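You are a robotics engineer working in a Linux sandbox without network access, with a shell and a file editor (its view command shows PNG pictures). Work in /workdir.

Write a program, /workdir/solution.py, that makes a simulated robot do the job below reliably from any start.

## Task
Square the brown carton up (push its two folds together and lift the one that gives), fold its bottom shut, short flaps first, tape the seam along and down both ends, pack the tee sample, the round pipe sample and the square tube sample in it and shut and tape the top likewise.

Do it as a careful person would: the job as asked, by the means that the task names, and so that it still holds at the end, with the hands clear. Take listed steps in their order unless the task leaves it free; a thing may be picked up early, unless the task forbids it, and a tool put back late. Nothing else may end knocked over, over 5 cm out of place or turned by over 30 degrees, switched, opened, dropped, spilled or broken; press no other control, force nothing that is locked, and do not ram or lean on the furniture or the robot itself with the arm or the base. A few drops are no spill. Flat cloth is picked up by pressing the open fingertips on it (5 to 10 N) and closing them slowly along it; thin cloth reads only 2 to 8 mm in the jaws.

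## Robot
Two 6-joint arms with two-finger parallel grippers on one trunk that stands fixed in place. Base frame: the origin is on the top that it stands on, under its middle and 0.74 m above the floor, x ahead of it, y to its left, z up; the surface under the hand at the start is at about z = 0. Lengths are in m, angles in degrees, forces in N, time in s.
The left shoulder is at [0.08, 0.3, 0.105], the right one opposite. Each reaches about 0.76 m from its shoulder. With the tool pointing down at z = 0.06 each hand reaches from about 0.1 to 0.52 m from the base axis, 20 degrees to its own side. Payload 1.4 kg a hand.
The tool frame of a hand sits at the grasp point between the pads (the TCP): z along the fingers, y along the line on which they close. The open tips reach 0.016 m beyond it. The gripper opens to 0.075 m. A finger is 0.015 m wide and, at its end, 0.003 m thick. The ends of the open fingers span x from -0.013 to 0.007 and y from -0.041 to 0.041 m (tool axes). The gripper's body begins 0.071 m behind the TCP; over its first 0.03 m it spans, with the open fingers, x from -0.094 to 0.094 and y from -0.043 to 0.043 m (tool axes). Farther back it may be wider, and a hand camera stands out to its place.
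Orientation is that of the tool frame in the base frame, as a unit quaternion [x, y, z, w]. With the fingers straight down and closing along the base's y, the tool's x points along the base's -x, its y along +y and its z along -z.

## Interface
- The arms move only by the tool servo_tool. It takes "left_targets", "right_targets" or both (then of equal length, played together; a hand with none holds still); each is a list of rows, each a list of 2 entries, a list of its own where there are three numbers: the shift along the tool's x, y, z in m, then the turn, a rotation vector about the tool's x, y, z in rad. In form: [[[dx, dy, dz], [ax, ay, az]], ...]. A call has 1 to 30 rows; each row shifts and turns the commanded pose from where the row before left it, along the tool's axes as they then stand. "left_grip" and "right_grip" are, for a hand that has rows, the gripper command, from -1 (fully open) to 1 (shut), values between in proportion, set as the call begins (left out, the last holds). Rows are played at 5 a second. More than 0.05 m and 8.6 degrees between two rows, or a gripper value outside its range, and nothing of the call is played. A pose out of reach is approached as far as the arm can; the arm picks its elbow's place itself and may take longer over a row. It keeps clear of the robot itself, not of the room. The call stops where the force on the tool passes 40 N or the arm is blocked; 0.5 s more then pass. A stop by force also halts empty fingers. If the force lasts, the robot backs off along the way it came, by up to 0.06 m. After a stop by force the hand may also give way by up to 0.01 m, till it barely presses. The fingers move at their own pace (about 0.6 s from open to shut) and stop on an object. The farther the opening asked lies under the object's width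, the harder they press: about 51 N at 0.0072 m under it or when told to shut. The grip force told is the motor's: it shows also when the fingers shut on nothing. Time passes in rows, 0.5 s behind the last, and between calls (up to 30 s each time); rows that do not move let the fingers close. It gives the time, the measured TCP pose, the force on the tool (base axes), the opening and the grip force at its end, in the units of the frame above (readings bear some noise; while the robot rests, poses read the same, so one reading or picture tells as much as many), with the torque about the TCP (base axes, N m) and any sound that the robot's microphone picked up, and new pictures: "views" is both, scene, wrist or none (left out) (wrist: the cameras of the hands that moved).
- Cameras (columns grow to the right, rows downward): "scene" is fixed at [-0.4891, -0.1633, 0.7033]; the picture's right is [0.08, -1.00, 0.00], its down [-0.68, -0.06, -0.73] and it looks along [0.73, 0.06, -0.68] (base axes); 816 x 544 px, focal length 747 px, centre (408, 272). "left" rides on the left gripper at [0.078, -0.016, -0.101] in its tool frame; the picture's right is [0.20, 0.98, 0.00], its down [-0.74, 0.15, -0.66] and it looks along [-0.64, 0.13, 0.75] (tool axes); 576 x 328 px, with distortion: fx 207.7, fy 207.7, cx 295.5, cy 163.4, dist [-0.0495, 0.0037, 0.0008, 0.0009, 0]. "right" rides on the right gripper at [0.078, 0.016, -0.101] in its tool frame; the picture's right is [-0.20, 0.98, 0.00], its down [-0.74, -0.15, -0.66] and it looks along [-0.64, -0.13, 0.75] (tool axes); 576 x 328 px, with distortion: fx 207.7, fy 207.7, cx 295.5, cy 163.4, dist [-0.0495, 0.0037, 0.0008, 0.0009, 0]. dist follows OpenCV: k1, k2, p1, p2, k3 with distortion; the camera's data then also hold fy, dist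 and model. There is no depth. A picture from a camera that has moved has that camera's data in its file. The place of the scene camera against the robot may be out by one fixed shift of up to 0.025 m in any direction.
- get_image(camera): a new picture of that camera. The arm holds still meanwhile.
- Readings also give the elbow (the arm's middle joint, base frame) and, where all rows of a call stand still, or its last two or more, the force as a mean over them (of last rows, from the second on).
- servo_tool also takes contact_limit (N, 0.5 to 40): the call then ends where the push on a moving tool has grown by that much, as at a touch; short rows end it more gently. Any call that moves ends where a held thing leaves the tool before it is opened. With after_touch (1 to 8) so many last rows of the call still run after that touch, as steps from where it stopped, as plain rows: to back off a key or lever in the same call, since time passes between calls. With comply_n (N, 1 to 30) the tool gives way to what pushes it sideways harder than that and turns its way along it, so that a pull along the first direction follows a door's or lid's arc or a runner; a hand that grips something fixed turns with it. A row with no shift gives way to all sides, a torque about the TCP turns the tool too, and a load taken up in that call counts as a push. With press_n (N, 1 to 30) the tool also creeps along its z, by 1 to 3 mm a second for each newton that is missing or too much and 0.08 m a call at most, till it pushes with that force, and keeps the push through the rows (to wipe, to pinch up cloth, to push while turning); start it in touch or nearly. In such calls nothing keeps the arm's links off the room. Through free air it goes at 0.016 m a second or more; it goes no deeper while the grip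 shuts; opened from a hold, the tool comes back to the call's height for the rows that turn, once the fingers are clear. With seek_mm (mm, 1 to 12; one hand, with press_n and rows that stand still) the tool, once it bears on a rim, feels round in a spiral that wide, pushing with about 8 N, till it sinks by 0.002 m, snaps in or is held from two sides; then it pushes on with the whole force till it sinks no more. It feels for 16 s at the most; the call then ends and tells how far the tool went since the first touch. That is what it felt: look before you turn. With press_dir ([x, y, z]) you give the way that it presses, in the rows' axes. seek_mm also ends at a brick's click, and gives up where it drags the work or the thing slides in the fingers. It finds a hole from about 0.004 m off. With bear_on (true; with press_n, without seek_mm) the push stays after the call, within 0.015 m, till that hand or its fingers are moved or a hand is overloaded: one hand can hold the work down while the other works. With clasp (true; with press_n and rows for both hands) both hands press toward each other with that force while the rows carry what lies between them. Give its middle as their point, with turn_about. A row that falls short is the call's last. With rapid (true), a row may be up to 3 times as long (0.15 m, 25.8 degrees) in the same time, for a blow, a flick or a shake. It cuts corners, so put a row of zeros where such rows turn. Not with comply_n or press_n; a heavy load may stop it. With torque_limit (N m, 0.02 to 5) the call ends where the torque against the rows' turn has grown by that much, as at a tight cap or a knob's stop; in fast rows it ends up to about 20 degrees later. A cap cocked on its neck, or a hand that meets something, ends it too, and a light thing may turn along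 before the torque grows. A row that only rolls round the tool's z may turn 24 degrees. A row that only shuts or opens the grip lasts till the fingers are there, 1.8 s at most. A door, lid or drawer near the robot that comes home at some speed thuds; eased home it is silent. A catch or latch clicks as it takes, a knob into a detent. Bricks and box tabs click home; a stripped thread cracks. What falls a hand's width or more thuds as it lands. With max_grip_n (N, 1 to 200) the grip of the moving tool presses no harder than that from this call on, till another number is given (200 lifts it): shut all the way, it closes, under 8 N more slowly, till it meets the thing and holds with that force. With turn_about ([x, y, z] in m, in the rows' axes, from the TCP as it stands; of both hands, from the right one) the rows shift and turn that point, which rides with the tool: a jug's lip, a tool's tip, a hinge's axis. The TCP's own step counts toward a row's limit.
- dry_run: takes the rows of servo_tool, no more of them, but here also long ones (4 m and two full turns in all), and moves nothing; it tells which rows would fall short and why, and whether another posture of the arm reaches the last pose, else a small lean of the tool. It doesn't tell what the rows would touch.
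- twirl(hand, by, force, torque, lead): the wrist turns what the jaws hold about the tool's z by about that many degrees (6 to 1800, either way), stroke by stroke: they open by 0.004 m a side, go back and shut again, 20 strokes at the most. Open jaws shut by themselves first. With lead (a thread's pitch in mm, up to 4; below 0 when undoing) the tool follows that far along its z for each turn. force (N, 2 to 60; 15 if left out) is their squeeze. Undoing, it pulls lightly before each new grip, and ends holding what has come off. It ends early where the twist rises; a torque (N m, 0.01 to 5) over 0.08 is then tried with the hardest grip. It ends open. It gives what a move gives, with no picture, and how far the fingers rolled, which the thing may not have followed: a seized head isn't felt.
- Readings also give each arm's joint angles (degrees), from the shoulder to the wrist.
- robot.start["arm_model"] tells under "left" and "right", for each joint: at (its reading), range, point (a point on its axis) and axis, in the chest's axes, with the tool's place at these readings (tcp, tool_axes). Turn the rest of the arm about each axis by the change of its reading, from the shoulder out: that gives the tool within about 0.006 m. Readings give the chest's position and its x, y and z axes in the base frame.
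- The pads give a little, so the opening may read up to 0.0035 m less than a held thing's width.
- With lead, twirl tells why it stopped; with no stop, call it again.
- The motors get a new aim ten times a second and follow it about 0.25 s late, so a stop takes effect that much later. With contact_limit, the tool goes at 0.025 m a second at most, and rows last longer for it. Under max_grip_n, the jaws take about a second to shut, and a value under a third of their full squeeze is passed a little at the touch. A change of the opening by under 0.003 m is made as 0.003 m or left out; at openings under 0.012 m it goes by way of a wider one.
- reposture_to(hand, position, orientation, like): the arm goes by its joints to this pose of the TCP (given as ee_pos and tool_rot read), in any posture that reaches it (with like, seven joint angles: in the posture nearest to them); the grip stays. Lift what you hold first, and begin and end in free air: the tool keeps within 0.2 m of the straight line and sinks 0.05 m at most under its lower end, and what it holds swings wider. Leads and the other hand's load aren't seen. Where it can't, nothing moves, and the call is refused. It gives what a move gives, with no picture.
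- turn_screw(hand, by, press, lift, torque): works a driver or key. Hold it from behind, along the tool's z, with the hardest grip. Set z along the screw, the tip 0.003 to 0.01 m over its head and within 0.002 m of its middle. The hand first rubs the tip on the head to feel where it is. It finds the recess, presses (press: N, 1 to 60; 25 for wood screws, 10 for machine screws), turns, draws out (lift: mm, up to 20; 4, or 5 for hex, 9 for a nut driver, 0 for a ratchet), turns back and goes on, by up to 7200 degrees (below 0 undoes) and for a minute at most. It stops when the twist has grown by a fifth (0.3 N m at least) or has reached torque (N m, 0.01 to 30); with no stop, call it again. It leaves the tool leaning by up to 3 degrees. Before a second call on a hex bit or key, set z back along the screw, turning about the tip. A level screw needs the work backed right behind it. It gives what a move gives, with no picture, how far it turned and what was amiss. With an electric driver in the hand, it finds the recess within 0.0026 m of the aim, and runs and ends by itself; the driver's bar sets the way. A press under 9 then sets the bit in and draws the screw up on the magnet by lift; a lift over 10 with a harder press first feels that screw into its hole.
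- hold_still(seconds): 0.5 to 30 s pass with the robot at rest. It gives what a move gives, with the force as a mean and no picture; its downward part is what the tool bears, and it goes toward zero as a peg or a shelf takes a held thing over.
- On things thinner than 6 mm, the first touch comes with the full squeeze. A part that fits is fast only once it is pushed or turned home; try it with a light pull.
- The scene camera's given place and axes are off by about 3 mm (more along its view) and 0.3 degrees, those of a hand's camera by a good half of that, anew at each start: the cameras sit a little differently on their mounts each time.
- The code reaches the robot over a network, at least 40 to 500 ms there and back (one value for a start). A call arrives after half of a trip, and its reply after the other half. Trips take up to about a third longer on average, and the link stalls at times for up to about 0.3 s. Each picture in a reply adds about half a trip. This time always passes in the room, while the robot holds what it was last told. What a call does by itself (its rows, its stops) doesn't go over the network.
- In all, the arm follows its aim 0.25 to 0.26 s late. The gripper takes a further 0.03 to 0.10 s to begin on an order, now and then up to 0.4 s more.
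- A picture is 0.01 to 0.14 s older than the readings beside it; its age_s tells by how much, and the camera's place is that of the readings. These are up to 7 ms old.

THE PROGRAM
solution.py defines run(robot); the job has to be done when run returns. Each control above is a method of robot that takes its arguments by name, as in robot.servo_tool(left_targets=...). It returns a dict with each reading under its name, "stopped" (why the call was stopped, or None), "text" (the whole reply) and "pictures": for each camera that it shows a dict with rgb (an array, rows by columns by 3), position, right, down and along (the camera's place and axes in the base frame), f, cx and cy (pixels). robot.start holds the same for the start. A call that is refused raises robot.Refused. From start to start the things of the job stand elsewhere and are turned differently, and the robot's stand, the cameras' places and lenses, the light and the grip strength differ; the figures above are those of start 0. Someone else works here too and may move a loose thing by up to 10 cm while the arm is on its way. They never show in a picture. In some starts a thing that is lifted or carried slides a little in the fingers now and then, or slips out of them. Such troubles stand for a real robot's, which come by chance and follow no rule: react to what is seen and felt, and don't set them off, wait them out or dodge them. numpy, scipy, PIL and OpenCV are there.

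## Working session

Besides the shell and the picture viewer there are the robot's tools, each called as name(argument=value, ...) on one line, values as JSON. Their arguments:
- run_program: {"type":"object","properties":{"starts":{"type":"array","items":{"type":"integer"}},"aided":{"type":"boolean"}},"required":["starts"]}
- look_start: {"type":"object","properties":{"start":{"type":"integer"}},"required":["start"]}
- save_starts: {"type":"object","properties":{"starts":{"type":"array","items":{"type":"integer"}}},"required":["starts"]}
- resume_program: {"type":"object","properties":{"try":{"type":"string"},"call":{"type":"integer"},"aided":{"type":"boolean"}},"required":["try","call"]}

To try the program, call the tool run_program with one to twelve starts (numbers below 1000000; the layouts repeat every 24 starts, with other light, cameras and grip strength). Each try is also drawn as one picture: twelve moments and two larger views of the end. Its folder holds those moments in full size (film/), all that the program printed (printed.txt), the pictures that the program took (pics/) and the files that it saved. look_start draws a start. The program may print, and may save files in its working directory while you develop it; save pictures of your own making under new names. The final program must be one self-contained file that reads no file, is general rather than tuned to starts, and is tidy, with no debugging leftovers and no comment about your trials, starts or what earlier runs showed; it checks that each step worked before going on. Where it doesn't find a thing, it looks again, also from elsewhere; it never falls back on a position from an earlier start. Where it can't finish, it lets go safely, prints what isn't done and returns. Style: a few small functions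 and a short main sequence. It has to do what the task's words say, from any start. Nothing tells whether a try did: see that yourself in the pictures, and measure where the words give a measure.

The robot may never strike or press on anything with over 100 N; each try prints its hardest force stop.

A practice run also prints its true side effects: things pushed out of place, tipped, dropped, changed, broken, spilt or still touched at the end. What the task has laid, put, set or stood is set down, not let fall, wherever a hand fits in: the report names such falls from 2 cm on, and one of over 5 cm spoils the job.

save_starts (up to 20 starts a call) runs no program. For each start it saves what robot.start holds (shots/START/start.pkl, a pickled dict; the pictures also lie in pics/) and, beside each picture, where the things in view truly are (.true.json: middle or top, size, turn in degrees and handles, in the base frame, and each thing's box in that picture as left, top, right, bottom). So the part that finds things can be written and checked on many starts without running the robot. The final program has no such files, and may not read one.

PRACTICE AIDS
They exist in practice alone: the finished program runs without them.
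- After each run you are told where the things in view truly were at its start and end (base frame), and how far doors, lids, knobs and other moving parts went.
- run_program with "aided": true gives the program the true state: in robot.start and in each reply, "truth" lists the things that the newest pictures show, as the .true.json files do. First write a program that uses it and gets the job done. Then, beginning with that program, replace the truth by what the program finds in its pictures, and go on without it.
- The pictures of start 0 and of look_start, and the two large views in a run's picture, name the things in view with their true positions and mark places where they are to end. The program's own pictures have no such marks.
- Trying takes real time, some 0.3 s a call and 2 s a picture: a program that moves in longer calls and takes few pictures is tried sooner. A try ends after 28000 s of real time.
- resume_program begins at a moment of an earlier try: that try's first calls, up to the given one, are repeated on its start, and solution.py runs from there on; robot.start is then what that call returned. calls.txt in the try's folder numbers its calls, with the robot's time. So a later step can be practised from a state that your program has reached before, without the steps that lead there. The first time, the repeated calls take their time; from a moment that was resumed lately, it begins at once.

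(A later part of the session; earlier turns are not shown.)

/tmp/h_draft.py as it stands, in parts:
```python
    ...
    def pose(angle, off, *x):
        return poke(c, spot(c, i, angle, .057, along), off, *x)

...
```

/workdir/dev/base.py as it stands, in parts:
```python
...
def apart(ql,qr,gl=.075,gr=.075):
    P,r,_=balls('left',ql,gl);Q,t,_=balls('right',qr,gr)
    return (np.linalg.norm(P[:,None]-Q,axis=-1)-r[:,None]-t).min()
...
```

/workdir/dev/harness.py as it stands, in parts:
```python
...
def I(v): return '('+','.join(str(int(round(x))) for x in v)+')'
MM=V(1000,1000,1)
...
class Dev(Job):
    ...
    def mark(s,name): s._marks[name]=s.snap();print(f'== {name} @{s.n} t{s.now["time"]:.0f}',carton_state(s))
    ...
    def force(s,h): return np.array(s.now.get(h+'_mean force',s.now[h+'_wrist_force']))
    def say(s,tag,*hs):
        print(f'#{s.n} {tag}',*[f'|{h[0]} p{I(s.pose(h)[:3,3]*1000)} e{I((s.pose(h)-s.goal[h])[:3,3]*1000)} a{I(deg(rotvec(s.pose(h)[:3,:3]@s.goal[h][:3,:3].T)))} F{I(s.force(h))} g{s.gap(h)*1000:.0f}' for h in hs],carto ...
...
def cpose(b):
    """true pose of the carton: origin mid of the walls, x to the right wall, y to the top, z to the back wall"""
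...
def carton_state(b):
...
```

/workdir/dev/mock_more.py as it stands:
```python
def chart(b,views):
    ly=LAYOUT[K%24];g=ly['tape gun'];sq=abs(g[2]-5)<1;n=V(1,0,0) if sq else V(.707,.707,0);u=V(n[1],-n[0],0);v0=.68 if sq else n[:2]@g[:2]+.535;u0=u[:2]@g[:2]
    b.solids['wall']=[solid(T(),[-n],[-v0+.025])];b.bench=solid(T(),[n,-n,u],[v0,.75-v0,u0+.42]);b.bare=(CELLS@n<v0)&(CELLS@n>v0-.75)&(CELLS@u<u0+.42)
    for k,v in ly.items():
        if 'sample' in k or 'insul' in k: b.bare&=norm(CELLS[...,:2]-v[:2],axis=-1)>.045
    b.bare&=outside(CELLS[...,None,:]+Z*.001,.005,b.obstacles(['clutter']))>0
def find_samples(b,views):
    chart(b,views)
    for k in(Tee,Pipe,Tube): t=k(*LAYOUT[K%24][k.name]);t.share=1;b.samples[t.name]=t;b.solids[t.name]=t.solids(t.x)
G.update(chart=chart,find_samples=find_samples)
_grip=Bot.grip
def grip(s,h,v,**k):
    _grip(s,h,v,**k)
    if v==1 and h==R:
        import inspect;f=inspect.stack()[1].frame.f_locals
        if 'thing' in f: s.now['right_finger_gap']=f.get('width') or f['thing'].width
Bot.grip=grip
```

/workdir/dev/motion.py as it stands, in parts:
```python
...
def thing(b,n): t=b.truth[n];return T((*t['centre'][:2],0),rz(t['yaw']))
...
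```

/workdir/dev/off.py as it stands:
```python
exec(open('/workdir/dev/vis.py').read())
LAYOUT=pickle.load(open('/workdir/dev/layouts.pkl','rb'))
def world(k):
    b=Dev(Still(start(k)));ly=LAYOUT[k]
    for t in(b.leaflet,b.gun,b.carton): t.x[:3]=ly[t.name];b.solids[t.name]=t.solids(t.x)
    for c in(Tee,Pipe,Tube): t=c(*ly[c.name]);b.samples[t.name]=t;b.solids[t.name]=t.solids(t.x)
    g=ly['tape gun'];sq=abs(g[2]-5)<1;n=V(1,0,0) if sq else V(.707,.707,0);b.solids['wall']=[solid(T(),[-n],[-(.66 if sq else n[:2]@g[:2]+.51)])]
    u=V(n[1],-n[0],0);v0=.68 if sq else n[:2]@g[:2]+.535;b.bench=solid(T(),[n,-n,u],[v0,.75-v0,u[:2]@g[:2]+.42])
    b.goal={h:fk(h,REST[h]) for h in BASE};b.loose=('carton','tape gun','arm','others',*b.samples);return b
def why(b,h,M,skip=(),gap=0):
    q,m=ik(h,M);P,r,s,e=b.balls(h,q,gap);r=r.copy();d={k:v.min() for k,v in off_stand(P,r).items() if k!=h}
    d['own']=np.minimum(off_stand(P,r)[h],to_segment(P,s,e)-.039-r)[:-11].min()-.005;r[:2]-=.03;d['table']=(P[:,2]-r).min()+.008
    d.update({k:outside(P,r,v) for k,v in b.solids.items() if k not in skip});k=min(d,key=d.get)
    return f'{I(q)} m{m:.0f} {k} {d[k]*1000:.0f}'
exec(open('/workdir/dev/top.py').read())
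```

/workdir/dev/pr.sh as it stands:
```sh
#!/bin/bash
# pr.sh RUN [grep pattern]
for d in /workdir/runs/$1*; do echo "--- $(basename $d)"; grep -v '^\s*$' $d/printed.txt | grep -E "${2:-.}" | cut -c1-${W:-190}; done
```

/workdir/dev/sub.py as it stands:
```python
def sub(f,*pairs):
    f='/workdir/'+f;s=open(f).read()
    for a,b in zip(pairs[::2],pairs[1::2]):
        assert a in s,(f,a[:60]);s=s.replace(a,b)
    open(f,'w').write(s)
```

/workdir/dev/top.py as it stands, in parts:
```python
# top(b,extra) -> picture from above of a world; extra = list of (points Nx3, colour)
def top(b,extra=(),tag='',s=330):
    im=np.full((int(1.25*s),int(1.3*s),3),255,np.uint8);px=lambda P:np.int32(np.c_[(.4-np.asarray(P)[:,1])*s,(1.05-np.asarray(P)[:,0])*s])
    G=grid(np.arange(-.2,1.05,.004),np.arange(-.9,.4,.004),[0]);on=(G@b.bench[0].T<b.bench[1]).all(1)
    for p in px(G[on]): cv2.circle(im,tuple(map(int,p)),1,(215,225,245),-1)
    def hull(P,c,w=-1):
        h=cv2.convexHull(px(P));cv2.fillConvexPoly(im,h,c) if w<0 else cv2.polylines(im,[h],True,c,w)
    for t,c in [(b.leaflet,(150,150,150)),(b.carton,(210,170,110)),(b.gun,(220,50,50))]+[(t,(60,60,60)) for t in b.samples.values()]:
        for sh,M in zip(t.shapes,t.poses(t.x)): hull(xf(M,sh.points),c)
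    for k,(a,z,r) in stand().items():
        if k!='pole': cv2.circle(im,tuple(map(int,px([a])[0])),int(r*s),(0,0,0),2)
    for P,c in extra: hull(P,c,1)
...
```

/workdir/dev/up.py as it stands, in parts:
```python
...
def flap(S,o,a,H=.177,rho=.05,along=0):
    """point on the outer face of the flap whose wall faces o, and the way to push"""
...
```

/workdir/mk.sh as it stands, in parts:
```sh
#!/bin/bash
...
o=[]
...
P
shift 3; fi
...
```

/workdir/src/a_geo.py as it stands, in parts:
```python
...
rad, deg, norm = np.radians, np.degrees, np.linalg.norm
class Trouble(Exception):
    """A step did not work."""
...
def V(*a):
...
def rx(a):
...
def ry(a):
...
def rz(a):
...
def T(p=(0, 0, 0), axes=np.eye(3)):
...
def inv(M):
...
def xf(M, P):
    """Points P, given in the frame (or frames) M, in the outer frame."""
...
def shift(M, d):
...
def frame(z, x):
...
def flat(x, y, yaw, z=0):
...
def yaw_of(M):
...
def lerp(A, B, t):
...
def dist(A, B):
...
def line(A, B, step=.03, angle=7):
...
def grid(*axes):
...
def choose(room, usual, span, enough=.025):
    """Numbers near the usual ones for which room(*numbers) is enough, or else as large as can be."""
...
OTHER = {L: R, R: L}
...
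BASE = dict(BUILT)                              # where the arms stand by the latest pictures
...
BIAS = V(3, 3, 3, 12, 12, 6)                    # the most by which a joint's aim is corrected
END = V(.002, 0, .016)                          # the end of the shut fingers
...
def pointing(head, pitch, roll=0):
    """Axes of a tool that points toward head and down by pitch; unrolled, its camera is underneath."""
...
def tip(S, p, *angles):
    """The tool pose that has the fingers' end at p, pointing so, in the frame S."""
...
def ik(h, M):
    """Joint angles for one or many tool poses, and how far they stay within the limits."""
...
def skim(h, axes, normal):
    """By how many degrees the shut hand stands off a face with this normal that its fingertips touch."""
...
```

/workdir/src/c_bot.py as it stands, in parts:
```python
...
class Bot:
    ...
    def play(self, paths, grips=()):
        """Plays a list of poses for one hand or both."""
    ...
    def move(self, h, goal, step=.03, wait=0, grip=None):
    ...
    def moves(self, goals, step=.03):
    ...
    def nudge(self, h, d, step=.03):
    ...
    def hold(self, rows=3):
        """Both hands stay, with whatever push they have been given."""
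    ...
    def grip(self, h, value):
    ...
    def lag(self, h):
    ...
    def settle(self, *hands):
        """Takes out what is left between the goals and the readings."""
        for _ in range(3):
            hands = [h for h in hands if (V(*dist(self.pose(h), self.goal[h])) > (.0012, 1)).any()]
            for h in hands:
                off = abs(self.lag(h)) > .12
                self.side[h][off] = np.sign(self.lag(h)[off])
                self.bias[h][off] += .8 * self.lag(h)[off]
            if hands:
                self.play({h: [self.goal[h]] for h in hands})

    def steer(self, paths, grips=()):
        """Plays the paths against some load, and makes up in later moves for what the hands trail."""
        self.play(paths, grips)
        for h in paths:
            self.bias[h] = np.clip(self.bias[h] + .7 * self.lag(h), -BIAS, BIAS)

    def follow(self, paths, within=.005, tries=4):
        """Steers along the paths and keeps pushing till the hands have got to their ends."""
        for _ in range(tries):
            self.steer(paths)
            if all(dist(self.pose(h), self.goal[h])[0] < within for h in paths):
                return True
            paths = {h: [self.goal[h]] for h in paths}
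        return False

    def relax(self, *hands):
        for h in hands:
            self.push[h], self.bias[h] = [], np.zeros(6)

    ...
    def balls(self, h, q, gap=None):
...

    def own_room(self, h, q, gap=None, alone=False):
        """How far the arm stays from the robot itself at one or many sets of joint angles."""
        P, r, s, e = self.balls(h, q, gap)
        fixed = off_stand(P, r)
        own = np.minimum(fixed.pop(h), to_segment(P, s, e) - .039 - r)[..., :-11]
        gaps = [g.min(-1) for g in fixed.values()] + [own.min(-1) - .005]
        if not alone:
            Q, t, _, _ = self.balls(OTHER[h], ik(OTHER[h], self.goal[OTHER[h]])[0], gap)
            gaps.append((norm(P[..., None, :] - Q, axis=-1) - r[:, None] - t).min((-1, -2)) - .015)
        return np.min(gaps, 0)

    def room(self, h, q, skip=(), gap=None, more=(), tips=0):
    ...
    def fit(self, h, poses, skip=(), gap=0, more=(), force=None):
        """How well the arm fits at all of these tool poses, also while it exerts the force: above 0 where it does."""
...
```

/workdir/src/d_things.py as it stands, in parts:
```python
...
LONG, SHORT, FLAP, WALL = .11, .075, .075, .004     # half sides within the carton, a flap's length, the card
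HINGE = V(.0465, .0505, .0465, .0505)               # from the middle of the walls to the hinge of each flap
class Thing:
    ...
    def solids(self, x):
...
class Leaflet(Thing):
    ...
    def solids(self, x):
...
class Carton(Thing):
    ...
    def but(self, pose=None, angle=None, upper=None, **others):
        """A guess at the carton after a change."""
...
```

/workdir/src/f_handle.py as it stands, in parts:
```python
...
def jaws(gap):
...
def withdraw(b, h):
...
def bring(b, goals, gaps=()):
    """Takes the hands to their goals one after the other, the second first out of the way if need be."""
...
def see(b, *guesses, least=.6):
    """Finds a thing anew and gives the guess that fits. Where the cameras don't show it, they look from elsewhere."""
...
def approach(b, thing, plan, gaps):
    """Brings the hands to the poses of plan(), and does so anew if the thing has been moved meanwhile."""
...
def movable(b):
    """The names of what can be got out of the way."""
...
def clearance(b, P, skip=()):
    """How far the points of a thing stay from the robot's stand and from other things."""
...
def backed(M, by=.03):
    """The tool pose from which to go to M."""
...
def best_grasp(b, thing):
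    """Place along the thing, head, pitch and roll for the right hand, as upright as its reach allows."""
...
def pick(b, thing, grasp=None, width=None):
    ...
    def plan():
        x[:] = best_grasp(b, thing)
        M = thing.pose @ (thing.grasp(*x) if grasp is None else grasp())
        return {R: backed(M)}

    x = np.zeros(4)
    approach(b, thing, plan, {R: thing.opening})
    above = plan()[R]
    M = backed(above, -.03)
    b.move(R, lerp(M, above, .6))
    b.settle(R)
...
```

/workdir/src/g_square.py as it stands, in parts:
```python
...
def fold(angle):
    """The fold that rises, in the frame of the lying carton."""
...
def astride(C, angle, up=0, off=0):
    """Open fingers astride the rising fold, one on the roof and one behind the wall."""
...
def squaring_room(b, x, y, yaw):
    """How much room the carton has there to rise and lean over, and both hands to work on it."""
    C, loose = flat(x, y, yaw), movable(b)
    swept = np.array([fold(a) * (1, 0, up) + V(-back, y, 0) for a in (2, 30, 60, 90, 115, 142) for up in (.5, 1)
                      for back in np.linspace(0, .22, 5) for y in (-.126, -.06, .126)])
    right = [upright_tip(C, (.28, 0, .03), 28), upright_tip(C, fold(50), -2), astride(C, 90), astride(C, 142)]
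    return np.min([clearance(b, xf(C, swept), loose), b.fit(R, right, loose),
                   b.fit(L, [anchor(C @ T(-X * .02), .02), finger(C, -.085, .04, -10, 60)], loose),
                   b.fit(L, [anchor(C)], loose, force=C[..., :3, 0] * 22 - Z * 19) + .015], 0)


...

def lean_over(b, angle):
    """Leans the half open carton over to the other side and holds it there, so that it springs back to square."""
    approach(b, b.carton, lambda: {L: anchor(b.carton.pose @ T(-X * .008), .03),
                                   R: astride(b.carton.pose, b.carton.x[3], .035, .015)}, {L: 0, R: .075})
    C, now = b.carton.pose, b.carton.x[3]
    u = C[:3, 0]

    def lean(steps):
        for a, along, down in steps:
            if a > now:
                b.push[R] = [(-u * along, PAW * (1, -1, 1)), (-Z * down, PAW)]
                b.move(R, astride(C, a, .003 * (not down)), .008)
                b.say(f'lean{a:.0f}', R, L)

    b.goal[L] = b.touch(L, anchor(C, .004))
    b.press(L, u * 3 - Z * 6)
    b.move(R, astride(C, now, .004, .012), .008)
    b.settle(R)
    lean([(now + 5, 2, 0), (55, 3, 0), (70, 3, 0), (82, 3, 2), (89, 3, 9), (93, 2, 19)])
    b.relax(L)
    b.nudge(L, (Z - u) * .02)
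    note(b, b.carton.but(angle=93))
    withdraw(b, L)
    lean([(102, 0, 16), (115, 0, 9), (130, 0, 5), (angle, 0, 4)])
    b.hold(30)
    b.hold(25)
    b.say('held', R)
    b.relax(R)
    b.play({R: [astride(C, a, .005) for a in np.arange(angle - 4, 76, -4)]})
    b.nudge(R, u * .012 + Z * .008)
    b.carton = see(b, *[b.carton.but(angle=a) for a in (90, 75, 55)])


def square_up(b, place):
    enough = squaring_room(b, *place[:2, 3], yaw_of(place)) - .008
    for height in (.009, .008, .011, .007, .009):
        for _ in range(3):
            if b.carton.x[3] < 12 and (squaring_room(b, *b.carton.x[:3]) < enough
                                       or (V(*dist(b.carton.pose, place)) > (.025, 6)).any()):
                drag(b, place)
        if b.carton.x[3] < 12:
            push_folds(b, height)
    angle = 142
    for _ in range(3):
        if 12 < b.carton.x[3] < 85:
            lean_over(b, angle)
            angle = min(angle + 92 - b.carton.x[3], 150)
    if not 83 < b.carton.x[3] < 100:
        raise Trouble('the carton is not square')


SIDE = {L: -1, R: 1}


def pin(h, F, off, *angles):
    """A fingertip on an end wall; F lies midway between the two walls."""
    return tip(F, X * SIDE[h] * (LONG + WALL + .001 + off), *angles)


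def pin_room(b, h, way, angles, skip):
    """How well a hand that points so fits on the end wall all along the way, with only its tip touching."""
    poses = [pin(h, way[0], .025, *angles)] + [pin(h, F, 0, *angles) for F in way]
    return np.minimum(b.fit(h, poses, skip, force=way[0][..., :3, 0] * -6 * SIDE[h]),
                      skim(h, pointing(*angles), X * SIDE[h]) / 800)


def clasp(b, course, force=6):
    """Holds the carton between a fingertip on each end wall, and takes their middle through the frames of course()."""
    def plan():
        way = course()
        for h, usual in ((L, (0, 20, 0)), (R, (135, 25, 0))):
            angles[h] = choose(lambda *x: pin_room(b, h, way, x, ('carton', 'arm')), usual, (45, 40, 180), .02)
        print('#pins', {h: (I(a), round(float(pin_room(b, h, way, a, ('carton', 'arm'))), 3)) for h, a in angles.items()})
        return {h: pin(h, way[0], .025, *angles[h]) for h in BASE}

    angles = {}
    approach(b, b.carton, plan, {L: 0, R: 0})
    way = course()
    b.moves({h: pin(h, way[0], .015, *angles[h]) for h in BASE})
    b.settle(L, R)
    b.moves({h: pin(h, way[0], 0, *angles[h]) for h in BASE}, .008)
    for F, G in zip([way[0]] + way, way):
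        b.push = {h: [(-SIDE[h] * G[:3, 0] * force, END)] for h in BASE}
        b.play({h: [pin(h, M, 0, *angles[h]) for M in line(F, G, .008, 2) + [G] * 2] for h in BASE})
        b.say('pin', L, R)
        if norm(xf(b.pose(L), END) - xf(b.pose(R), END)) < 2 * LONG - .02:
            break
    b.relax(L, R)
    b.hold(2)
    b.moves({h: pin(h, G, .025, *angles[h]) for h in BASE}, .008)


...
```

```bash
cd /workdir && cat > dev/j3.py <<'E'
def tips(b,tag):
    M=None if 'MOCK' in globals() or not b._seen else cpose(b)
    if M is not None: print(f'#{b.n}',tag,carton_state(b).split('B')[0].split('T')[0],carton_state(b).split('C')[-1],'tips',*[I(xf(inv(M)@b.pose(h),END)*1000) for h in BASE],'e',*[I(M[:3,:3].T@(b.pose(h)-b.goal[h])[:3,3]*1000) for h in BASE],'F',*[I(M[:3,:3].T@b.force(h)) for h in BASE])
def job(b):
    y0,z0=0,.08;angles={R:(124,27,25)}
    at=lambda h,F,off:pin(h,shift(F,Z*dz*SIDE[h]),off,*angles[h])
    for i,(angles[L],force,dz) in enumerate((((0,20,-90),9,.004),((0,2,-90),5,.004),((0,36,-90),5,.004),((-25,8,-90),5,.004),((0,20,-90),5,0))):
        print('test',angles[L],force,dz)
        F=(b.carton.pose if 'MOCK' in globals() or not i else flat(*cpose(b)[:2,3],yaw_of(cpose(b))))@T((0,y0,z0))
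        if i: b.moves({h:at(h,F,.015) for h in BASE})
        else: bring(b,{h:at(h,F,.02) for h in BASE},{L:0,R:0})
        b.settle(L,R);b.moves({h:at(h,F,0) for h in BASE},.008)
        b.push={h:[(-SIDE[h]*F[:3,0]*force,END)] for h in BASE};b.hold(3);tips(b,'on')
        for z in(.008,.016,0):
            b.moves({h:at(h,shift(F,Z*z),0) for h in BASE},.004);tips(b,str(z))
        b.relax(L,R);b.hold(2);b.moves({h:at(h,F,.015) for h in BASE},.008)
E
./mk.sh -r 068_start12 square dev/j3.py && python3 dev/mock.py 12
```

```text
START 12 3s
  test (0, 20, -90) 9 0.004
  test (0, 2, -90) 5 0.004
  ! reach left (-58,29,167,-104,8,-90) -15.6 2 3
  TROUBLE the left hand cannot reach there ['job:1546', 'moves:612', 'play:1475', 'play:586', 'aims:573', 'leads:23']068_start12 call 174
```

```bash
cd /workdir && sed -i 's/((0,2,-90),5,.004)/((0,18,0),9,.004)/; s/((-25,8,-90),5,.004)/((-25,20,-90),5,.004)/' dev/j3.py && ./mk.sh -r 068_start12 square dev/j3.py && python3 dev/mock.py 12
```

```text
START 12 3s
  test (0, 20, -90) 9 0.004
  test (0, 18, 0) 9 0.004
  test (0, 36, -90) 5 0.004
  test (-25, 20, -90) 5 0.004
  test (0, 20, -90) 5 0068_start12 call 174
```

resume_program(try="068_start12", call=174, aided=true)

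```text
start 12: the program ran to its end; ended at 337 s after 56 calls; force stops 0; side effects: none; picture: runs/071_start12/film.png
truly, at the start (base frame, m): tee sample middle [0.763, -0.298, 0.018], turned 95.0 degrees; brown carton inside top [0.145, -0.155, 0.079], turned -72.0 degrees; round pipe sample middle [0.749, -0.124, 0.019], turned 77.0 degrees; square tube sample middle [0.68, -0.454, 0.015], turned -110.0 degrees; brown carton back top flap middle [0.318, -0.257, 0.011], turned to 0.0 degrees (shut 90.0, open 0.0); brown carton back wall middle [0.233, -0.284, 0.011], turned to 178.0 degrees (shut 90.0, open 0.0); red tape gun middle [0.471, -0.48, 0.029], turned 50.0 degrees; leaflet middle [0.466, 0.017, 0.133], turned -43.0 degrees; brown carton front top flap middle [0.273, -0.114, 0.002], turned to 0.0 degrees (shut 90.0, open 0.0); brown carton back bottom flap middle [0.149, -0.311, 0.011], turned to 0.0 degrees (shut 90.0, open 0.0); brown carton left top flap middle [0.258, -0.082, 0.008], turned to 0.0 degrees (shut 90.0, open 0.0); brown carton left wall middle [0.177, -0.108, 0.008], turned to 2.0 degrees (shut 90.0, open 0.0); brown carton front bottom flap middle [0.103, -0.168, 0.002], turned to 0.0 degrees (shut 90.0, open 0.0); brown carton left bottom flap middle [0.096, -0.133, 0.008], turned to 0.0 degrees (shut 90.0, open 0.0)
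truly, at the end (base frame, m): brown carton middle [0.266, -0.169, 0.002], turned -67.0 degrees; tee sample middle [0.763, -0.298, 0.018], turned 95.0 degrees; round pipe sample middle [0.749, -0.124, 0.019], turned 77.0 degrees; square tube sample middle [0.68, -0.454, 0.015], turned -110.0 degrees; brown carton left wall middle [0.228, -0.081, 0.077], turned to 78.0 degrees (shut 90.0, open 0.0); brown carton right wall middle [0.317, -0.286, 0.077], turned to 78.0 degrees (shut 90.0, open 0.0); brown carton right bottom flap middle [0.238, -0.319, 0.077], turned to 1.5 degrees (shut 90.0, open 0.0); brown carton left top flap middle [0.306, -0.048, 0.077], turned to 1.0 degrees (shut 90.0, open 0.0); brown carton left bottom flap middle [0.15, -0.114, 0.077], turned to 0.0 degrees (shut 90.0, open 0.0); brown carton right top flap middle [0.394, -0.252, 0.077], turned to -0.0 degrees (shut 90.0, open 0.0); brown carton back wall middle [0.278, -0.198, 0.152], turned to 102.0 degrees (shut 90.0, open 0.0); brown carton back bottom flap middle [0.197, -0.233, 0.152], turned to 0.0 degrees (shut 90.0, open 0.0); brown carton back top flap middle [0.36, -0.162, 0.152], turned to 0.0 degrees (shut 90.0, open 0.0); brown carton front bottom flap middle [0.184, -0.204, 0.002], turned to 0.4 degrees (shut 90.0, open 0.0); leaflet middle [0.465, 0.017, 0.133], turned -43.0 degrees; red tape gun middle [0.557, -0.414, 0.029], turned 41.0 degrees
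truly, parts that move: brown carton back top flap turns from 90 (shut) to 0 (open) degrees: 0 at the start, 0 to 0 on the way, 0 at the end; brown carton back wall turns from 90 (shut) to 0 (open) degrees: 178 at the start, 87.4 to 178 on the way, 102 at the end; brown carton front top flap turns from 90 (shut) to 0 (open) degrees: 0 at the start, 0 to 0 on the way, 0 at the end; brown carton back bottom flap turns from 90 (shut) to 0 (open) degrees: 0 at the start, 0 to 0 on the way, 0 at the end; brown carton left top flap turns from 90 (shut) to 0 (open) degrees: 0 at the start, 0 to 1 on the way, 1 at the end; brown carton left wall turns from 90 (shut) to 0 (open) degrees: 2 at the start, 2 to 92.6 on the way, 78 at the end; brown carton front bottom flap turns from 90 (shut) to 0 (open) degrees: 0 at the start, 0 to 0.4 on the way, 0.4 at the end; brown carton left bottom flap turns from 90 (shut) to 0 (open) degrees: 0 at the start, 0 to 0 on the way, 0 at the end
```

```bash
cd /workdir && dev/pr.sh 071
```

```text
--- 071_start12
test (0, 20, -90) 9 0.004
#181 on W89.6  (267,-184,79)(-66,0,0) tips (-113,3,3) (110,-1,3) e (3,2,6) (-3,-3,-1) F (-13,1,1) (14,-2,0)
#182 0.008 W89.0  (267,-184,83)(-67,-2,0) tips (-113,1,9) (110,-1,4) e (3,2,3) (-4,-3,1) F (-9,1,-7) (8,-1,-4)
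#183 0.016 W76.5  (265,-181,87)(-67,-5,0) tips (-110,1,15) (112,-1,4) e (2,2,1) (-6,-3,0) F (-7,2,-7) (8,-1,-6)
#184 0 W77.8  (268,-183,80)(-67,-1,0) tips (-111,1,14) (111,-2,2) e (5,2,15) (-2,-2,0) F (-11,2,8) (9,0,1)
test (0, 18, 0) 9 0.004
#192 on W79.3  (268,-182,78)(-66,0,0) tips (-113,0,4) (111,-4,3) e (2,0,6) (-4,-4,-3) F (-14,0,-1) (14,-1,0)
#193 0.008 W79.3  (268,-182,84)(-66,-2,0) tips (-113,1,4) (111,-4,3) e (2,1,1) (-4,-3,-1) F (-8,0,-7) (8,-2,-4)
#194 0.016 W72.8  (266,-179,86)(-67,-5,0) tips (-108,0,18) (113,-3,3) e (2,0,2) (-7,-4,-1) F (-6,0,-8) (7,0,-6)
#195 0 W78.0  (268,-182,78)(-67,0,0) tips (-110,0,16) (112,-4,2) e (5,1,17) (-3,-3,-2) F (-11,0,7) (11,-1,2)
test (0, 36, -90) 5 0.004
#203 on W79.2  (269,-183,77)(-66,0,0) tips (-112,1,5) (113,-1,5) e (4,1,6) (-2,0,-1) F (-10,1,0) (11,-1,0)
#204 0.008 W78.5  (269,-183,81)(-67,-2,0) tips (-111,0,11) (113,0,5) e (4,0,4) (-2,0,-1) F (-5,2,-4) (4,0,-5)
#205 0.016 W76.1  (269,-183,85)(-67,-4,0) tips (-108,0,20) (113,0,6) e (7,0,5) (-2,0,-1) F (-5,3,-4) (4,1,-5)
#206 0 W79.0  (269,-183,79)(-66,-1,0) tips (-112,-1,7) (113,-1,5) e (4,-1,8) (-2,0,0) F (-6,3,5) (7,-2,3)
test (-25, 20, -90) 5 0.004
! room #208 left -0.005
! room #209 left -0.005
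! room #210 left -0.005
! room #211 left -0.005
#214 on W79.7  (271,-184,77)(-66,0,0) tips (-117,1,-1) (112,-1,5) e (0,2,1) (0,0,-2) F (-11,0,2) (12,-2,1)
#215 0.008 W79.7  (271,-184,82)(-67,-2,0) tips (-115,1,6) (112,-1,5) e (2,2,-1) (-1,0,-1) F (-7,1,-4) (5,0,-4)
#216 0.016 W77.8  (271,-184,85)(-67,-4,0) tips (-114,1,13) (113,-1,5) e (3,2,-1) (-1,0,-2) F (-6,1,-6) (5,-2,-5)
#217 0 W79.7  (273,-185,78)(-67,0,0) tips (-116,0,4) (112,-1,4) e (3,2,6) (1,0,0) F (-6,3,5) (6,-2,3)
! room #218 left -0.005
test (0, 20, -90) 5 0
#225 on W80.9  (272,-184,78)(-67,0,0) tips (-112,2,12) (112,-1,1) e (3,1,9) (-3,-2,-1) F (-9,1,1) (8,-1,1)
#226 0.008 W79.1  (271,-183,81)(-67,-2,0) tips (-111,2,15) (112,-1,1) e (2,1,4) (-4,-2,-2) F (-5,1,-7) (4,1,-4)
#227 0.016 W75.6  (270,-182,85)(-67,-4,0) tips (-107,2,24) (113,-1,1) e (3,2,5) (-6,-3,-1) F (-4,1,-6) (3,0,-4)
#228 0 W77.1  (272,-183,78)(-67,-1,0) tips (-109,2,24) (113,-2,0) e (5,2,20) (-3,-2,0) F (-7,1,7) (6,-1,2)
== end @230 t337 W78.0 B0/2/0/0 T1/-0/?/0 C(272,-183,77)(-67,0,0)
```

```bash
cd /workdir && ls runs/071_start12/film runs/070_start12/film; python3 - <<'E'
import cv2,glob,numpy as np
f=sorted(glob.glob('/workdir/runs/071_start12/film/*'))
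print(cv2.imread(f[0]).shape)
f2=sorted(glob.glob('/workdir/runs/070_start12/film/*'))
cv2.imwrite('/workdir/viz/a.png',np.hstack([cv2.imread(f[2]),cv2.imread(f2[6])]))
E
```

```text
runs/070_start12/film:
00_265s.png
01_265s.png
02_265s.png
03_265s.png
04_279s.png
05_279s.png
06_279s.png
07_279s.png
08_295s.png
09_295s.png
10_301s.png
11_301s.png

runs/071_start12/film:
00_265s.png
01_265s.png
02_265s.png
03_280s.png
04_280s.png
05_295s.png
06_295s.png
07_310s.png
08_310s.png
09_327s.png
10_327s.png
11_337s.png
(400, 640, 3)
```

View /workdir/viz/a.png

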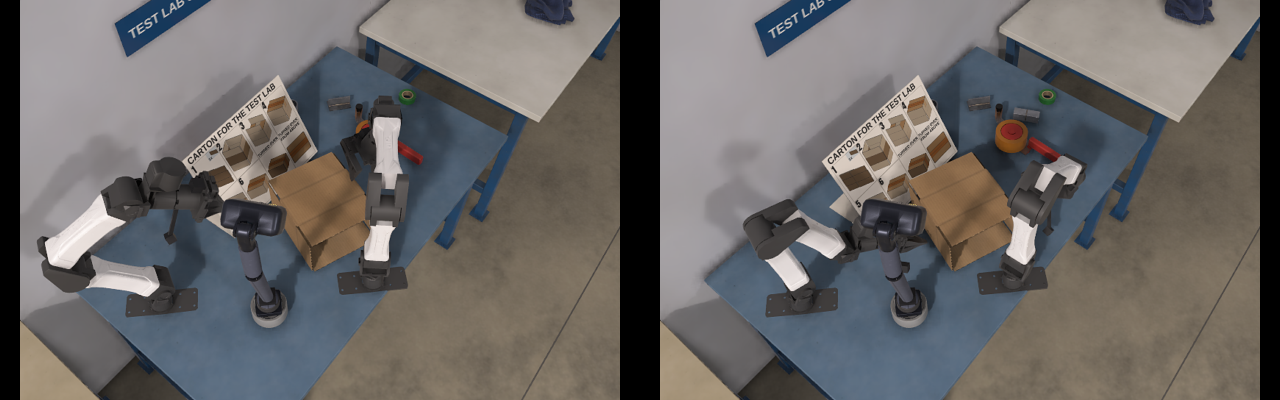

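```bash
cd /workdir && cat > /tmp/t2.py <<'E'
exec(open('/workdir/dev/off.py').read())
def nip(C,psi,x,back=0):
    return C@T(V(x,-.107,.156),rz(-psi)@frame(Y,-X))@T(-Z*back)
def rolled(C,a): return C@T(Z*(.126*np.sin(rad(a))+.079*np.cos(rad(a))),rx(-a))@T(-Z*.079)
def room(b,x,y,yaw,psi,px,parts=False):
    C=flat(x,y,yaw)
    tube=grid(np.linspace(-.114,.114,7),(-.126,.126),(0,.08,.16))
    corner=(xf(inv(nip(T(),psi,px)),V(-.112,-.1215,.156)))[...,0]-.011
    o=[clearance(b,xf(C,tube),b.loose),b.fit(L,[nip(C,psi,px,.035),nip(C,psi,px),nip(rolled(C,30),psi,px)],b.loose,.04),corner+.01]
    return o if parts else np.min(o,0)
ims=[]
for k in LAY:
    b=world(k)
    sq=choose(lambda *x:squaring_room(b,*x),(.25,-.17,-55),(.1,.2,45),.015)
    x=choose(lambda *x:room(b,*x),(*sq,55,-.04),(.12,.2,45,20,.06),.012)
    print(k,'sq',I(sq*MM),round(float(squaring_room(b,*sq)),3),'pinch',I(x*V(1e3,1e3,1,1,1e3)),I(V(*room(b,*x,True))*1000),why(b,L,nip(flat(*x[:3]),*x[3:],.035),b.loose,.04))
E
python3 /tmp/t2.py
```

```text
0 sq (251,-193,-56) 0.015 pinch (301,-256,-94,60,-43) (20,13,21) (-88,20,135,-65,-24,90) m23 pole 13
1 sq (250,-191,-56) 0.014 pinch (298,-250,-95,60,-49) (18,13,18) (-89,18,138,-66,-24,90) m22 pole 13
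2 sq (238,-182,-48) 0.005 pinch (310,-249,-91,62,-41) (15,14,20) (-88,21,134,-65,-25,90) m23 pole 14
3 sq (251,-193,-57) 0.015 pinch (293,-245,-94,63,-48) (17,13,15) (-88,17,140,-67,-21,90) m21 pole 13
4 sq (250,-186,-55) 0.014 pinch (298,-246,-95,59,-38) (15,13,25) (-89,19,136,-66,-25,90) m22 pole 13
5 sq (251,-193,-57) 0.015 pinch (292,-254,-96,61,-44) (23,15,19) (-88,18,138,-66,-21,90) m22 pole 15
6 sq (255,-196,-58) 0.015 pinch (310,-226,-93,58,-32) (15,13,29) (-89,19,137,-66,-29,90) m22 pole 13
7 sq (256,-198,-59) 0.015 pinch (300,-251,-93,63,-43) (16,14,18) (-88,20,136,-65,-23,90) m23 pole 14
8 sq (256,-198,-59) 0.015 pinch (300,-251,-93,63,-43) (16,14,18) (-88,20,136,-65,-23,90) m23 pole 14
9 sq (246,-187,-54) 0.013 pinch (313,-231,-91,59,-39) (18,13,24) (-89,19,136,-66,-28,90) m22 pole 13
10 sq (189,2,-74) -0.002 pinch (300,54,-67,56,-18) (25,15,39) (-106,-5,166,-71,-73,90) m9 pole 15
11 sq (195,7,-74) 0.002 pinch (296,60,-65,57,-25) (55,13,35) (-108,-5,166,-71,-77,90) m9 pole 13
12 sq (251,-191,-56) 0.015 pinch (303,-225,-91,64,-38) (22,13,18) (-88,17,140,-67,-23,90) m21 pole 13
13 sq (238,-183,-49) 0.007 pinch (309,-235,-93,59,-39) (16,15,24) (-88,19,137,-66,-27,90) m22 pole 15
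14 sq (258,-207,-61) 0.015 pinch (290,-346,-104,53,-66) (12,14,15) (-86,27,123,-60,-19,90) m28 pole 18
15 sq (253,-194,-57) 0.015 pinch (294,-249,-95,61,-34) (23,13,24) (-88,20,136,-65,-22,90) m23 pole 13
16 sq (237,-184,-48) 0.006 pinch (311,-309,-93,63,-46) (15,13,16) (-86,28,122,-60,-21,90) m28 pole 19
17 sq (261,-202,-61) 0.015 pinch (347,-172,-59,58,-24) (19,14,34) (-92,38,104,-52,-65,90) m23 right 14
18 sq (257,-196,-58) 0.015 pinch (297,-251,-97,57,-49) (19,12,21) (-88,18,139,-66,-24,90) m22 pole 12
19 sq (246,-227,-51) -0.013 pinch (346,-338,-94,53,-55) (12,15,22) (-85,34,111,-55,-28,90) m28 right 19
20 sq (227,-174,-43) 0.003 pinch (315,-254,-88,65,-44) (18,13,15) (-87,22,132,-64,-25,90) m24 pole 13
22 sq (257,-303,-82) -0.008 pinch (280,-369,-115,53,-51) (16,16,24) (-81,28,121,-60,-4,90) m28 right 38
23 sq (251,-236,-56) -0.009 pinch (326,-290,-91,57,-43) (13,14,25) (-88,29,119,-59,-31,90) m28 pole 14
```

```bash
cd /workdir && cat dev/sub.py && python3 - <<'E'
exec(open('/workdir/dev/sub.py').read())
s=open('src/g_square.py').read()
i=s.index("SIDE = {L: -1, R: 1}")
head=s[:i]
head=head.replace("for a in (2, 30, 60, 90, 115, 142)","for a in (2, 30, 60, 90, 115, 135)").replace("astride(C, 142)]","astride(C, 137)]")
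head=head.replace("def lean_over(b, angle):","def lean_over(b):")
head=head.replace("(130, 0, 5), (angle, 0, 4)])","(130, 0, 5), (138, 0, 4)])").replace("np.arange(angle - 4, 76, -4)","range(134, 76, -4)")
head=head.replace("                b.say(f'lean{a:.0f}', R, L)\n","").replace("    b.say('held', R)\n","")
head=head.replace("""    angle = 142
    for _ in range(3):
        if 12 < b.carton.x[3] < 85:
            lean_over(b, angle)
            angle = min(angle + 92 - b.carton.x[3], 150)
""","""    for _ in range(3):
        if 12 < b.carton.x[3] < 85:
            lean_over(b)
""")
tail='''SIDE = {L: -1, R: 1}


def pin(h, F, off, *angles):
    """A fingertip on an end wall; F lies midway between the two walls."""
    return tip(F, X * SIDE[h] * (LONG + WALL + .001 + off), *angles)


def pin_room(b, h, way, angles, skip):
    """How well a hand that points so fits on the end wall all along the way, with only its tip touching."""
    poses = [pin(h, way[0], .025, *angles)] + [pin(h, F, 0, *angles) for F in way]
    return np.minimum(b.fit(h, poses, skip, force=way[0][..., :3, 0] * -6 * SIDE[h]),
                      skim(h, pointing(*angles), X * SIDE[h]) / 800)


def clasp(b, course, force):
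    """Holds the carton between a fingertip on each end wall, and takes their middle through the frames of course()."""
    def plan():
        way = course()
        for h, usual in ((L, (0, 20, 0)), (R, (135, 25, 0))):
            angles[h] = choose(lambda *x: pin_room(b, h, way, x, ('carton', 'arm')), usual, (45, 40, 180), .02)
        print('#pins', {h: (I(a), round(float(pin_room(b, h, way, a, ('carton', 'arm'))), 3)) for h, a in angles.items()})
        return {h: pin(h, way[0], .025, *angles[h]) for h in BASE}

    angles = {}
    approach(b, b.carton, plan, {L: 0, R: 0})
    way = course()
    b.moves({h: pin(h, way[0], .015, *angles[h]) for h in BASE})
    b.settle(L, R)
    b.moves({h: pin(h, way[0], 0, *angles[h]) for h in BASE}, .008)
    for F, G in zip([way[0]] + way, way):
        b.push = {h: [(-SIDE[h] * G[:3, 0] * force, END)] for h in BASE}
        b.play({h: [pin(h, M, 0, *angles[h]) for M in line(F, G, .008, 2) + [G] * 2] for h in BASE})
        b.say('pin', L, R)
        if norm(xf(b.pose(L), END) - xf(b.pose(R), END)) < 2 * LONG - .02:
            break
    b.relax(L, R)
    b.hold(2)
    b.moves({h: pin(h, G, .025, *angles[h]) for h in BASE}, .008)


def slide(b, goal, within=(.012, 4)):
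    """Slides the open carton to the goal. The fingers press a little aslant, so that it stays square."""
    def course():
        c = b.carton
        F = T(Z * max(c.height - .02, .07), rz((c.x[3] - 90) / 3)) if c.height else T(ry(-c.x[3])[:, 0] * .05, ry(-3))
        return [M @ F for M in (c.pose, lerp(c.pose, goal, .5), goal)]

    for _ in range(3):
        if (V(*dist(b.carton.pose, goal)) > within).any():
            clasp(b, course, 4)
            b.carton = see(b, b.carton.but(goal))


def nip(C, angle, slant, x):
    """Jaws on the near edge of the lying carton's roof, coming in aslant from the left."""
    return C @ T(fold(angle) + V(x - LONG, -.107, WALL / 2), rz(-slant) @ frame(Y, -X))


def tipped(C, angle):
    """The lying carton's frame when it has been tipped away from the robot and still touches the bench."""
    return C @ T(Z * (.126 * np.sin(rad(angle)) + .079 * np.cos(rad(angle))), rx(-angle)) @ T(Z * -.079)


def nip_room(b, C, slant, x, skip):
    poses = [nip(C, 90, slant, x) @ T(Z * -.035)] + [nip(tipped(C, a), 90, slant, x) for a in (0, 30)]
    corner = xf(inv(nip(T(), 90, slant, x)), (-.112, -.1215, .156))[..., 0]
    return np.minimum(b.fit(L, poses, skip, .04), corner - .001)


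def tipping_place(b, near):
    """Where the lying carton has room and the left hand gets at its roof."""
    def room(x, y, yaw, *grasp):
        C, corners = flat(x, y, yaw), grid(np.linspace(-.114, .114, 7), (-.126, .126), (0, .08, .16))
        return np.minimum(clearance(b, xf(C, corners), movable(b)), nip_room(b, C, *grasp, movable(b)))

    return flat(*choose(room, (*near[:2, 3], yaw_of(near), 55, -.04), (.12, .2, 45, 20, .06), .014)[:3])


def stand_up(b, goal):
    """Takes the lying carton by its near flap and stands it at the goal, bottom up."""
    def plan():
        grasp[:] = choose(lambda *x: nip_room(b, b.carton.pose, *x, ('carton', 'arm')), (58, -.04), (20, .06), .02)
        return {L: nip(b.carton.pose, b.carton.x[3], *grasp) @ T(Z * -.04)}

    grasp = np.zeros(2)
    withdraw(b, R)
    approach(b, b.carton, plan, {L: .04})
    c = b.carton
    b.move(L, plan()[L] @ T(Z * .008))
    b.settle(L)
    b.move(L, nip(c.pose, c.x[3], *grasp), .01)
    b.settle(L)
    b.grip(L, 1)
    b.say('nip', L)
    b.push[L] = [(Z * 1.2, Z * .09)]
    way = [shift(tipped(lerp(c.pose, goal, (a / 90) ** 2), a), Z * min(a / 1500, .01)) for a in range(2, 91, 2)]
    b.play({L: [nip(C, c.x[3], *grasp) for C in way]})
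    b.settle(L)
    b.say('over', L)
    b.relax(L)
    b.nudge(L, Z * -.012, .003)
    b.say('down', L)
    b.grip(L, jaws(.03))
    b.move(L, b.goal[L] @ T(Z * -.04), .01)
    b.carton = see(b, c.but(goal, 180 - c.x[3], height=.127), c, c.but(goal))
'''
open('src/g_square.py','w').write(head+tail)
sub('src/c_bot.py','''    def steer(self, paths, grips=()):
        """Plays the paths against some load, and makes up in later moves for what the hands trail."""
        self.play(paths, grips)
        for h in paths:
            self.bias[h] = np.clip(self.bias[h] + .7 * self.lag(h), -BIAS, BIAS)

    def follow(self, paths, within=.005, tries=4):
        """Steers along the paths and keeps pushing till the hands have got to their ends."""
        for _ in range(tries):
            self.steer(paths)
            if all(dist(self.pose(h), self.goal[h])[0] < within for h in paths):
                return True
            paths = {h: [self.goal[h]] for h in paths}
        return False
''','''    def follow(self, paths, within=.005, tries=4):
        """Plays the paths against some load, and pushes on till these hands have got to their ends."""
        rest = {h: [self.goal[h]] for h in BASE if self.push[h]}
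        for _ in range(tries):
            self.play({**rest, **paths})
            for h in paths:
                self.bias[h] = np.clip(self.bias[h] + .7 * self.lag(h), -BIAS, BIAS)
            if all(dist(self.pose(h), self.goal[h])[0] < within for h in paths):
                return True
            paths = {h: [self.goal[h]] for h in paths}
        return False
''','''    def own_room(self, h, q, gap=None, alone=False):''','''    def apart(self, h, q, others, gap=None):
        """How far the arm stays from the other one at any of these poses of its hand."""
        P, r, _, _ = self.balls(h, q, gap)
        Q, t, _, _ = self.balls(OTHER[h], ik(OTHER[h], others)[0], gap)
        return (norm(P[..., None, None, :] - Q, axis=-1) - r[:, None, None] - t).min((-1, -2, -3)) - .015

    def own_room(self, h, q, gap=None, alone=False):''','''        if not alone:
            Q, t, _, _ = self.balls(OTHER[h], ik(OTHER[h], self.goal[OTHER[h]])[0], gap)
            gaps.append((norm(P[..., None, :] - Q, axis=-1) - r[:, None] - t).min((-1, -2)) - .015)
        return np.min(gaps, 0)
''','''        return np.min(gaps if alone else gaps + [self.apart(h, q, [self.goal[OTHER[h]]], gap)], 0)
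''')
sub('src/f_handle.py','''        x[:] = best_grasp(b, thing)
        M = thing.pose @ (thing.grasp(*x) if grasp is None else grasp())
        return {R: backed(M)}

    x = np.zeros(4)
    approach(b, thing, plan, {R: thing.opening})
    above = plan()[R]
''','''        x[:] = best_grasp(b, thing)
        return {R: backed(thing.pose @ (thing.grasp(*x) if grasp is None else grasp))}

    x = np.zeros(4)
    approach(b, thing, plan, {R: thing.opening})
    above = plan()[R]
    if dist(above, b.goal[R])[1] > 20:
        bring(b, {R: above})
''')
E
cat > src/h_flaps.py <<'E'


# ---------------------------------------------------------------- folding the flaps

RIGHT, FAR, LEFT, NEAR = range(4)


def spot(c, i, angle, reach=.057, along=0):
    """A frame on the outside of upper flap i (or of its wall): x out of the card, z away from the hinge."""
    return c.poses(c.x)[i] @ T(V(WALL / 2, 0, HINGE[i]), ry(-angle)) @ T((WALL / 2, along, reach))


def poke(c, F, off, angles, at=END):
    """The tool pose that has this point of the fingers over the spot F."""
    return T(xf(F, X * off), c.pose[:3, :3] @ pointing(*angles)) @ T(-at)


def finger_way(b, h, i, end, along, usual, span, gap=0):
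    """Gives the pose of a finger on flap i for any angle, such that the hand clears the flaps on either side."""
    c, start = b.carton, b.carton.x[4 + i]
    beside = [part for k, part in enumerate(c.solids(c.x)) if (k - i) % 2 and k % 4 != LEFT]

    def pose(angle, off, x):
        return poke(c, spot(c, i, angle, along=along), off, x, END + Y * gap / 2)

    def room(*x):
        poses = [pose(start, .02, x)] + [pose(a, 0, x) for a in np.linspace(start, end, 4)]
        return np.minimum(b.fit(h, poses, ('carton', 'arm'), gap, beside),
                          skim(h, poses[0][..., :3, :3], spot(c, i, end)[:3, 0]) / 800 + .02)

    best = choose(room, usual, span, .015)
    print('#way', h, I(best), round(float(room(*best)), 3))
    return lambda angle, off=0: pose(angle, off, best)


def backstop(b, h, i, along, usual, others):
    """Gives the pose of a fingertip by wall i, clear of the other hand at these poses."""
    c = b.carton
    F = spot(c, i, 0, -.016, along)

    def room(*x):
        poses = [poke(c, F, off, x) for off in (0, .02)]
        return np.min([b.fit(h, poses, ('carton', 'arm'), force=-7 * F[:3, 0]),
                       b.apart(h, ik(h, poses[0])[0], others, 0), skim(h, poses[0][..., :3, :3], F[:3, 0]) / 800], 0)

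    best = choose(room, usual, (45, 40, 150), .015)
    print('#stop', h, I(best), round(float(room(*best)), 3))
    return lambda off: poke(c, F, off, best)


def bend(b, h, i, way, end, force, answer, firm, gap=0):
    """Folds flap i under a finger and holds it till the crease has set. The other hand meets the force with answer."""
    c, other, start = b.carton, OTHER[h], b.carton.x[4 + i]
    b.move(h, way(start), .008)
    angles = np.linspace(start, end, int((end - start) / 14) + 2)
    for a, z in zip(angles, angles[1:]):
        F = -spot(c, i, min(z, 120))[:3, 0] * force * min(1, .35 + (z - start) / 60)
        b.push = {h: [(F, END + Y * gap / 2)], other: [(answer(F), END)]}
        b.follow({h: [way(k) for k in np.linspace(a, z, 4)[1:]], **({other: [b.goal[other]]} if firm else {})}, .006, 2)
        b.say(f'{z:.0f}', h, other)
    for _ in range(2):
        b.hold(28)
    b.say('held', h)
    rest = end - (47 if i in (LEFT, RIGHT) else 39)
    b.relax(*((L, R) if firm else (h,)))
    b.play({h: [way(a) for a in np.arange(end, rest - 12, -4)] + [way(rest - 12, .015)], other: [b.goal[other]]})
    return rest


def check_flap(b, i, *angles):
    """Looks where the carton is now and at which of these angles flap i stands."""
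    upper = b.carton.x[4:]
    b.carton = see(b, *[b.carton.but(upper=np.where(np.arange(4) == i, a, upper)) for a in (*angles, upper[i])])


def fold_against(b, h, i, wall, end, force, along, usual, span, gap=0):
    """Folds flap i with one hand while a fingertip of the other backs the carton up at this wall."""
    other, start = OTHER[h], b.carton.x[4 + i]
    stance = {LEFT: (0, 10, 0), RIGHT: (135, 25, 0), NEAR: (90, 42, 0)}[wall]

    def plan():
        way = finger_way(b, h, i, end, along, usual, span, gap)
        behind = -along if wall == NEAR else np.clip((b.carton.x[3] - 90) * .0014, -.014, .014)
        stop = backstop(b, other, wall, behind, stance, [way(a) for a in np.linspace(start, end, 4)])
        ways[:] = way, stop
        return {other: stop(.02), h: way(start, .02)}

    ways = []
    approach(b, b.carton, plan, {h: gap, other: 0})
    bring(b, plan())
    b.settle(L, R)
    (way, stop), out = ways, spot(b.carton, wall, 0)[:3, 0]
    b.move(other, stop(.001), .008)
    rest = bend(b, h, i, way, end, force, lambda F: -out * .8 * max(0, F @ out), True, gap)
    b.move(other, stop(.02), .01)
    check_flap(b, i, rest, rest - 25)


def on_top(c, x, y, z, head=0, pitch=48):
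    """Fingers on the shut flaps."""
    return tip(c.pose, V(x, y, c.height + HINGE[FAR] + WALL / 2 + .003 + z), head, pitch, 0)


def fold_near_flap(b):
    """The left hand holds the carton down by its far flap while the right one folds the near flap."""
    def plan():
        ways[:] = [finger_way(b, R, NEAR, 90, 0, (75, 38, 0), (40, 30, 150))]
        return {L: on_top(b.carton, -.035, .035, .065), R: ways[0](b.carton.x[4 + NEAR], .02)}

    ways = []
    approach(b, b.carton, plan, {L: 0, R: 0})
    bring(b, plan())
    b.settle(L, R)
    c = b.carton
    for z, force in ((.035, 0), (.02, 4), (.008, 8), (0, 13), (0, 18)):
        b.push[L] = [(-Z * force, END)]
        b.move(L, on_top(c, -.035, .032, z), .005)
    b.say('down', L)
    rest = bend(b, R, NEAR, ways[0], 92, 10, lambda F: F * (-.6, -.6, 0) - 18 * Z, False)
    b.relax(L)
    b.move(L, on_top(c, -.035, .035, .065), .006)
    check_flap(b, NEAR, rest, rest - 25)


def shut(b):
    """Folds the upper flaps in. The short ones go first, and well past flat, since they spring back."""
    for _ in range(12):
        slide(b, b.station, (.025, 7))
        flaps = b.carton.x[4:]
        if flaps[LEFT] < 35:
            fold_against(b, L, LEFT, RIGHT, 110, 6.5, 0, (0, 38, 0), (20, 12, 20))
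        elif flaps[RIGHT] < 80:
            fold_against(b, R, RIGHT, LEFT, 150, 7, 0, (40, 72, 20), (60, 25, 180))
        elif flaps[LEFT] < 80:
            fold_against(b, R, LEFT, LEFT, 150, 7, 0, (107, 76, 90), (60, 25, 180))
        elif flaps[FAR] < 38:
            fold_against(b, L, FAR, NEAR, 92, 10, .03, (0, 40, 0), (10, 22, 10), .04)
        elif flaps[NEAR] < 38:
            fold_near_flap(b)
        else:
            return
    raise Trouble('the flaps do not stay folded')
E
cat > dev/j3.py <<'E'
def job(b):
    P=tipping_place(b,b.carton.pose);b.station=S=flat(.31,-.2,-50);print('turn',I(P[:2,3]*1000),round(yaw_of(P)))
    slide(b,P);b.mark('slid')
    stand_up(b,S);b.mark('stood')
    shut(b);b.mark('shut')
E
./mk.sh -r 068_start12 square dev/j3.py && python3 dev/mock.py 12 v | grep -v '|'
```

```text
def sub(f,*pairs):
    f='/workdir/'+f;s=open(f).read()
    for a,b in zip(pairs[::2],pairs[1::2]):
        assert a in s,(f,a[:60]);s=s.replace(a,b)
    open(f,'w').write(s)
START 12 22s
  turn (309,-235) -94
  #pins {'left': ('(13,25,-28)', 0.017), 'right': ('(139,26,35)', 0.018)}
  == slid @183 t282 
  == stood @193 t310 
  #way left (-1,50,0) 0.007
  #stop right (116,25,17) -0.001
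  #way left (-1,50,0) 0.007
  #stop right (116,25,17) -0.001
  #way right (24,61,4) 0.013
  #stop left (0,10,0) 0.034
  #way right (24,61,4) 0.013
  #stop left (0,10,0) 0.034
  #way right (99,70,70) 0.002
  #stop left (-2,5,-26) 0.014
  #way right (99,70,70) 0.002
  #stop left (-2,5,-26) 0.014
  #way left (0,40,0) 0.02
  #stop right (78,38,64) 0.015
  #way left (0,40,0) 0.02
  #stop right (78,38,64) 0.015
  #way right (75,38,0) 0.017
  #way right (75,38,0) 0.017
     dry 
  ! guard #279 right -0.017
  ! guard #281 right -0.025
  ! guard #283 right -0.022
  ! guard #285 right -0.014
  ! guard #293 right -0.029
  == shut @297 t503 
  == end @297 t503 068_start12 call 174
```

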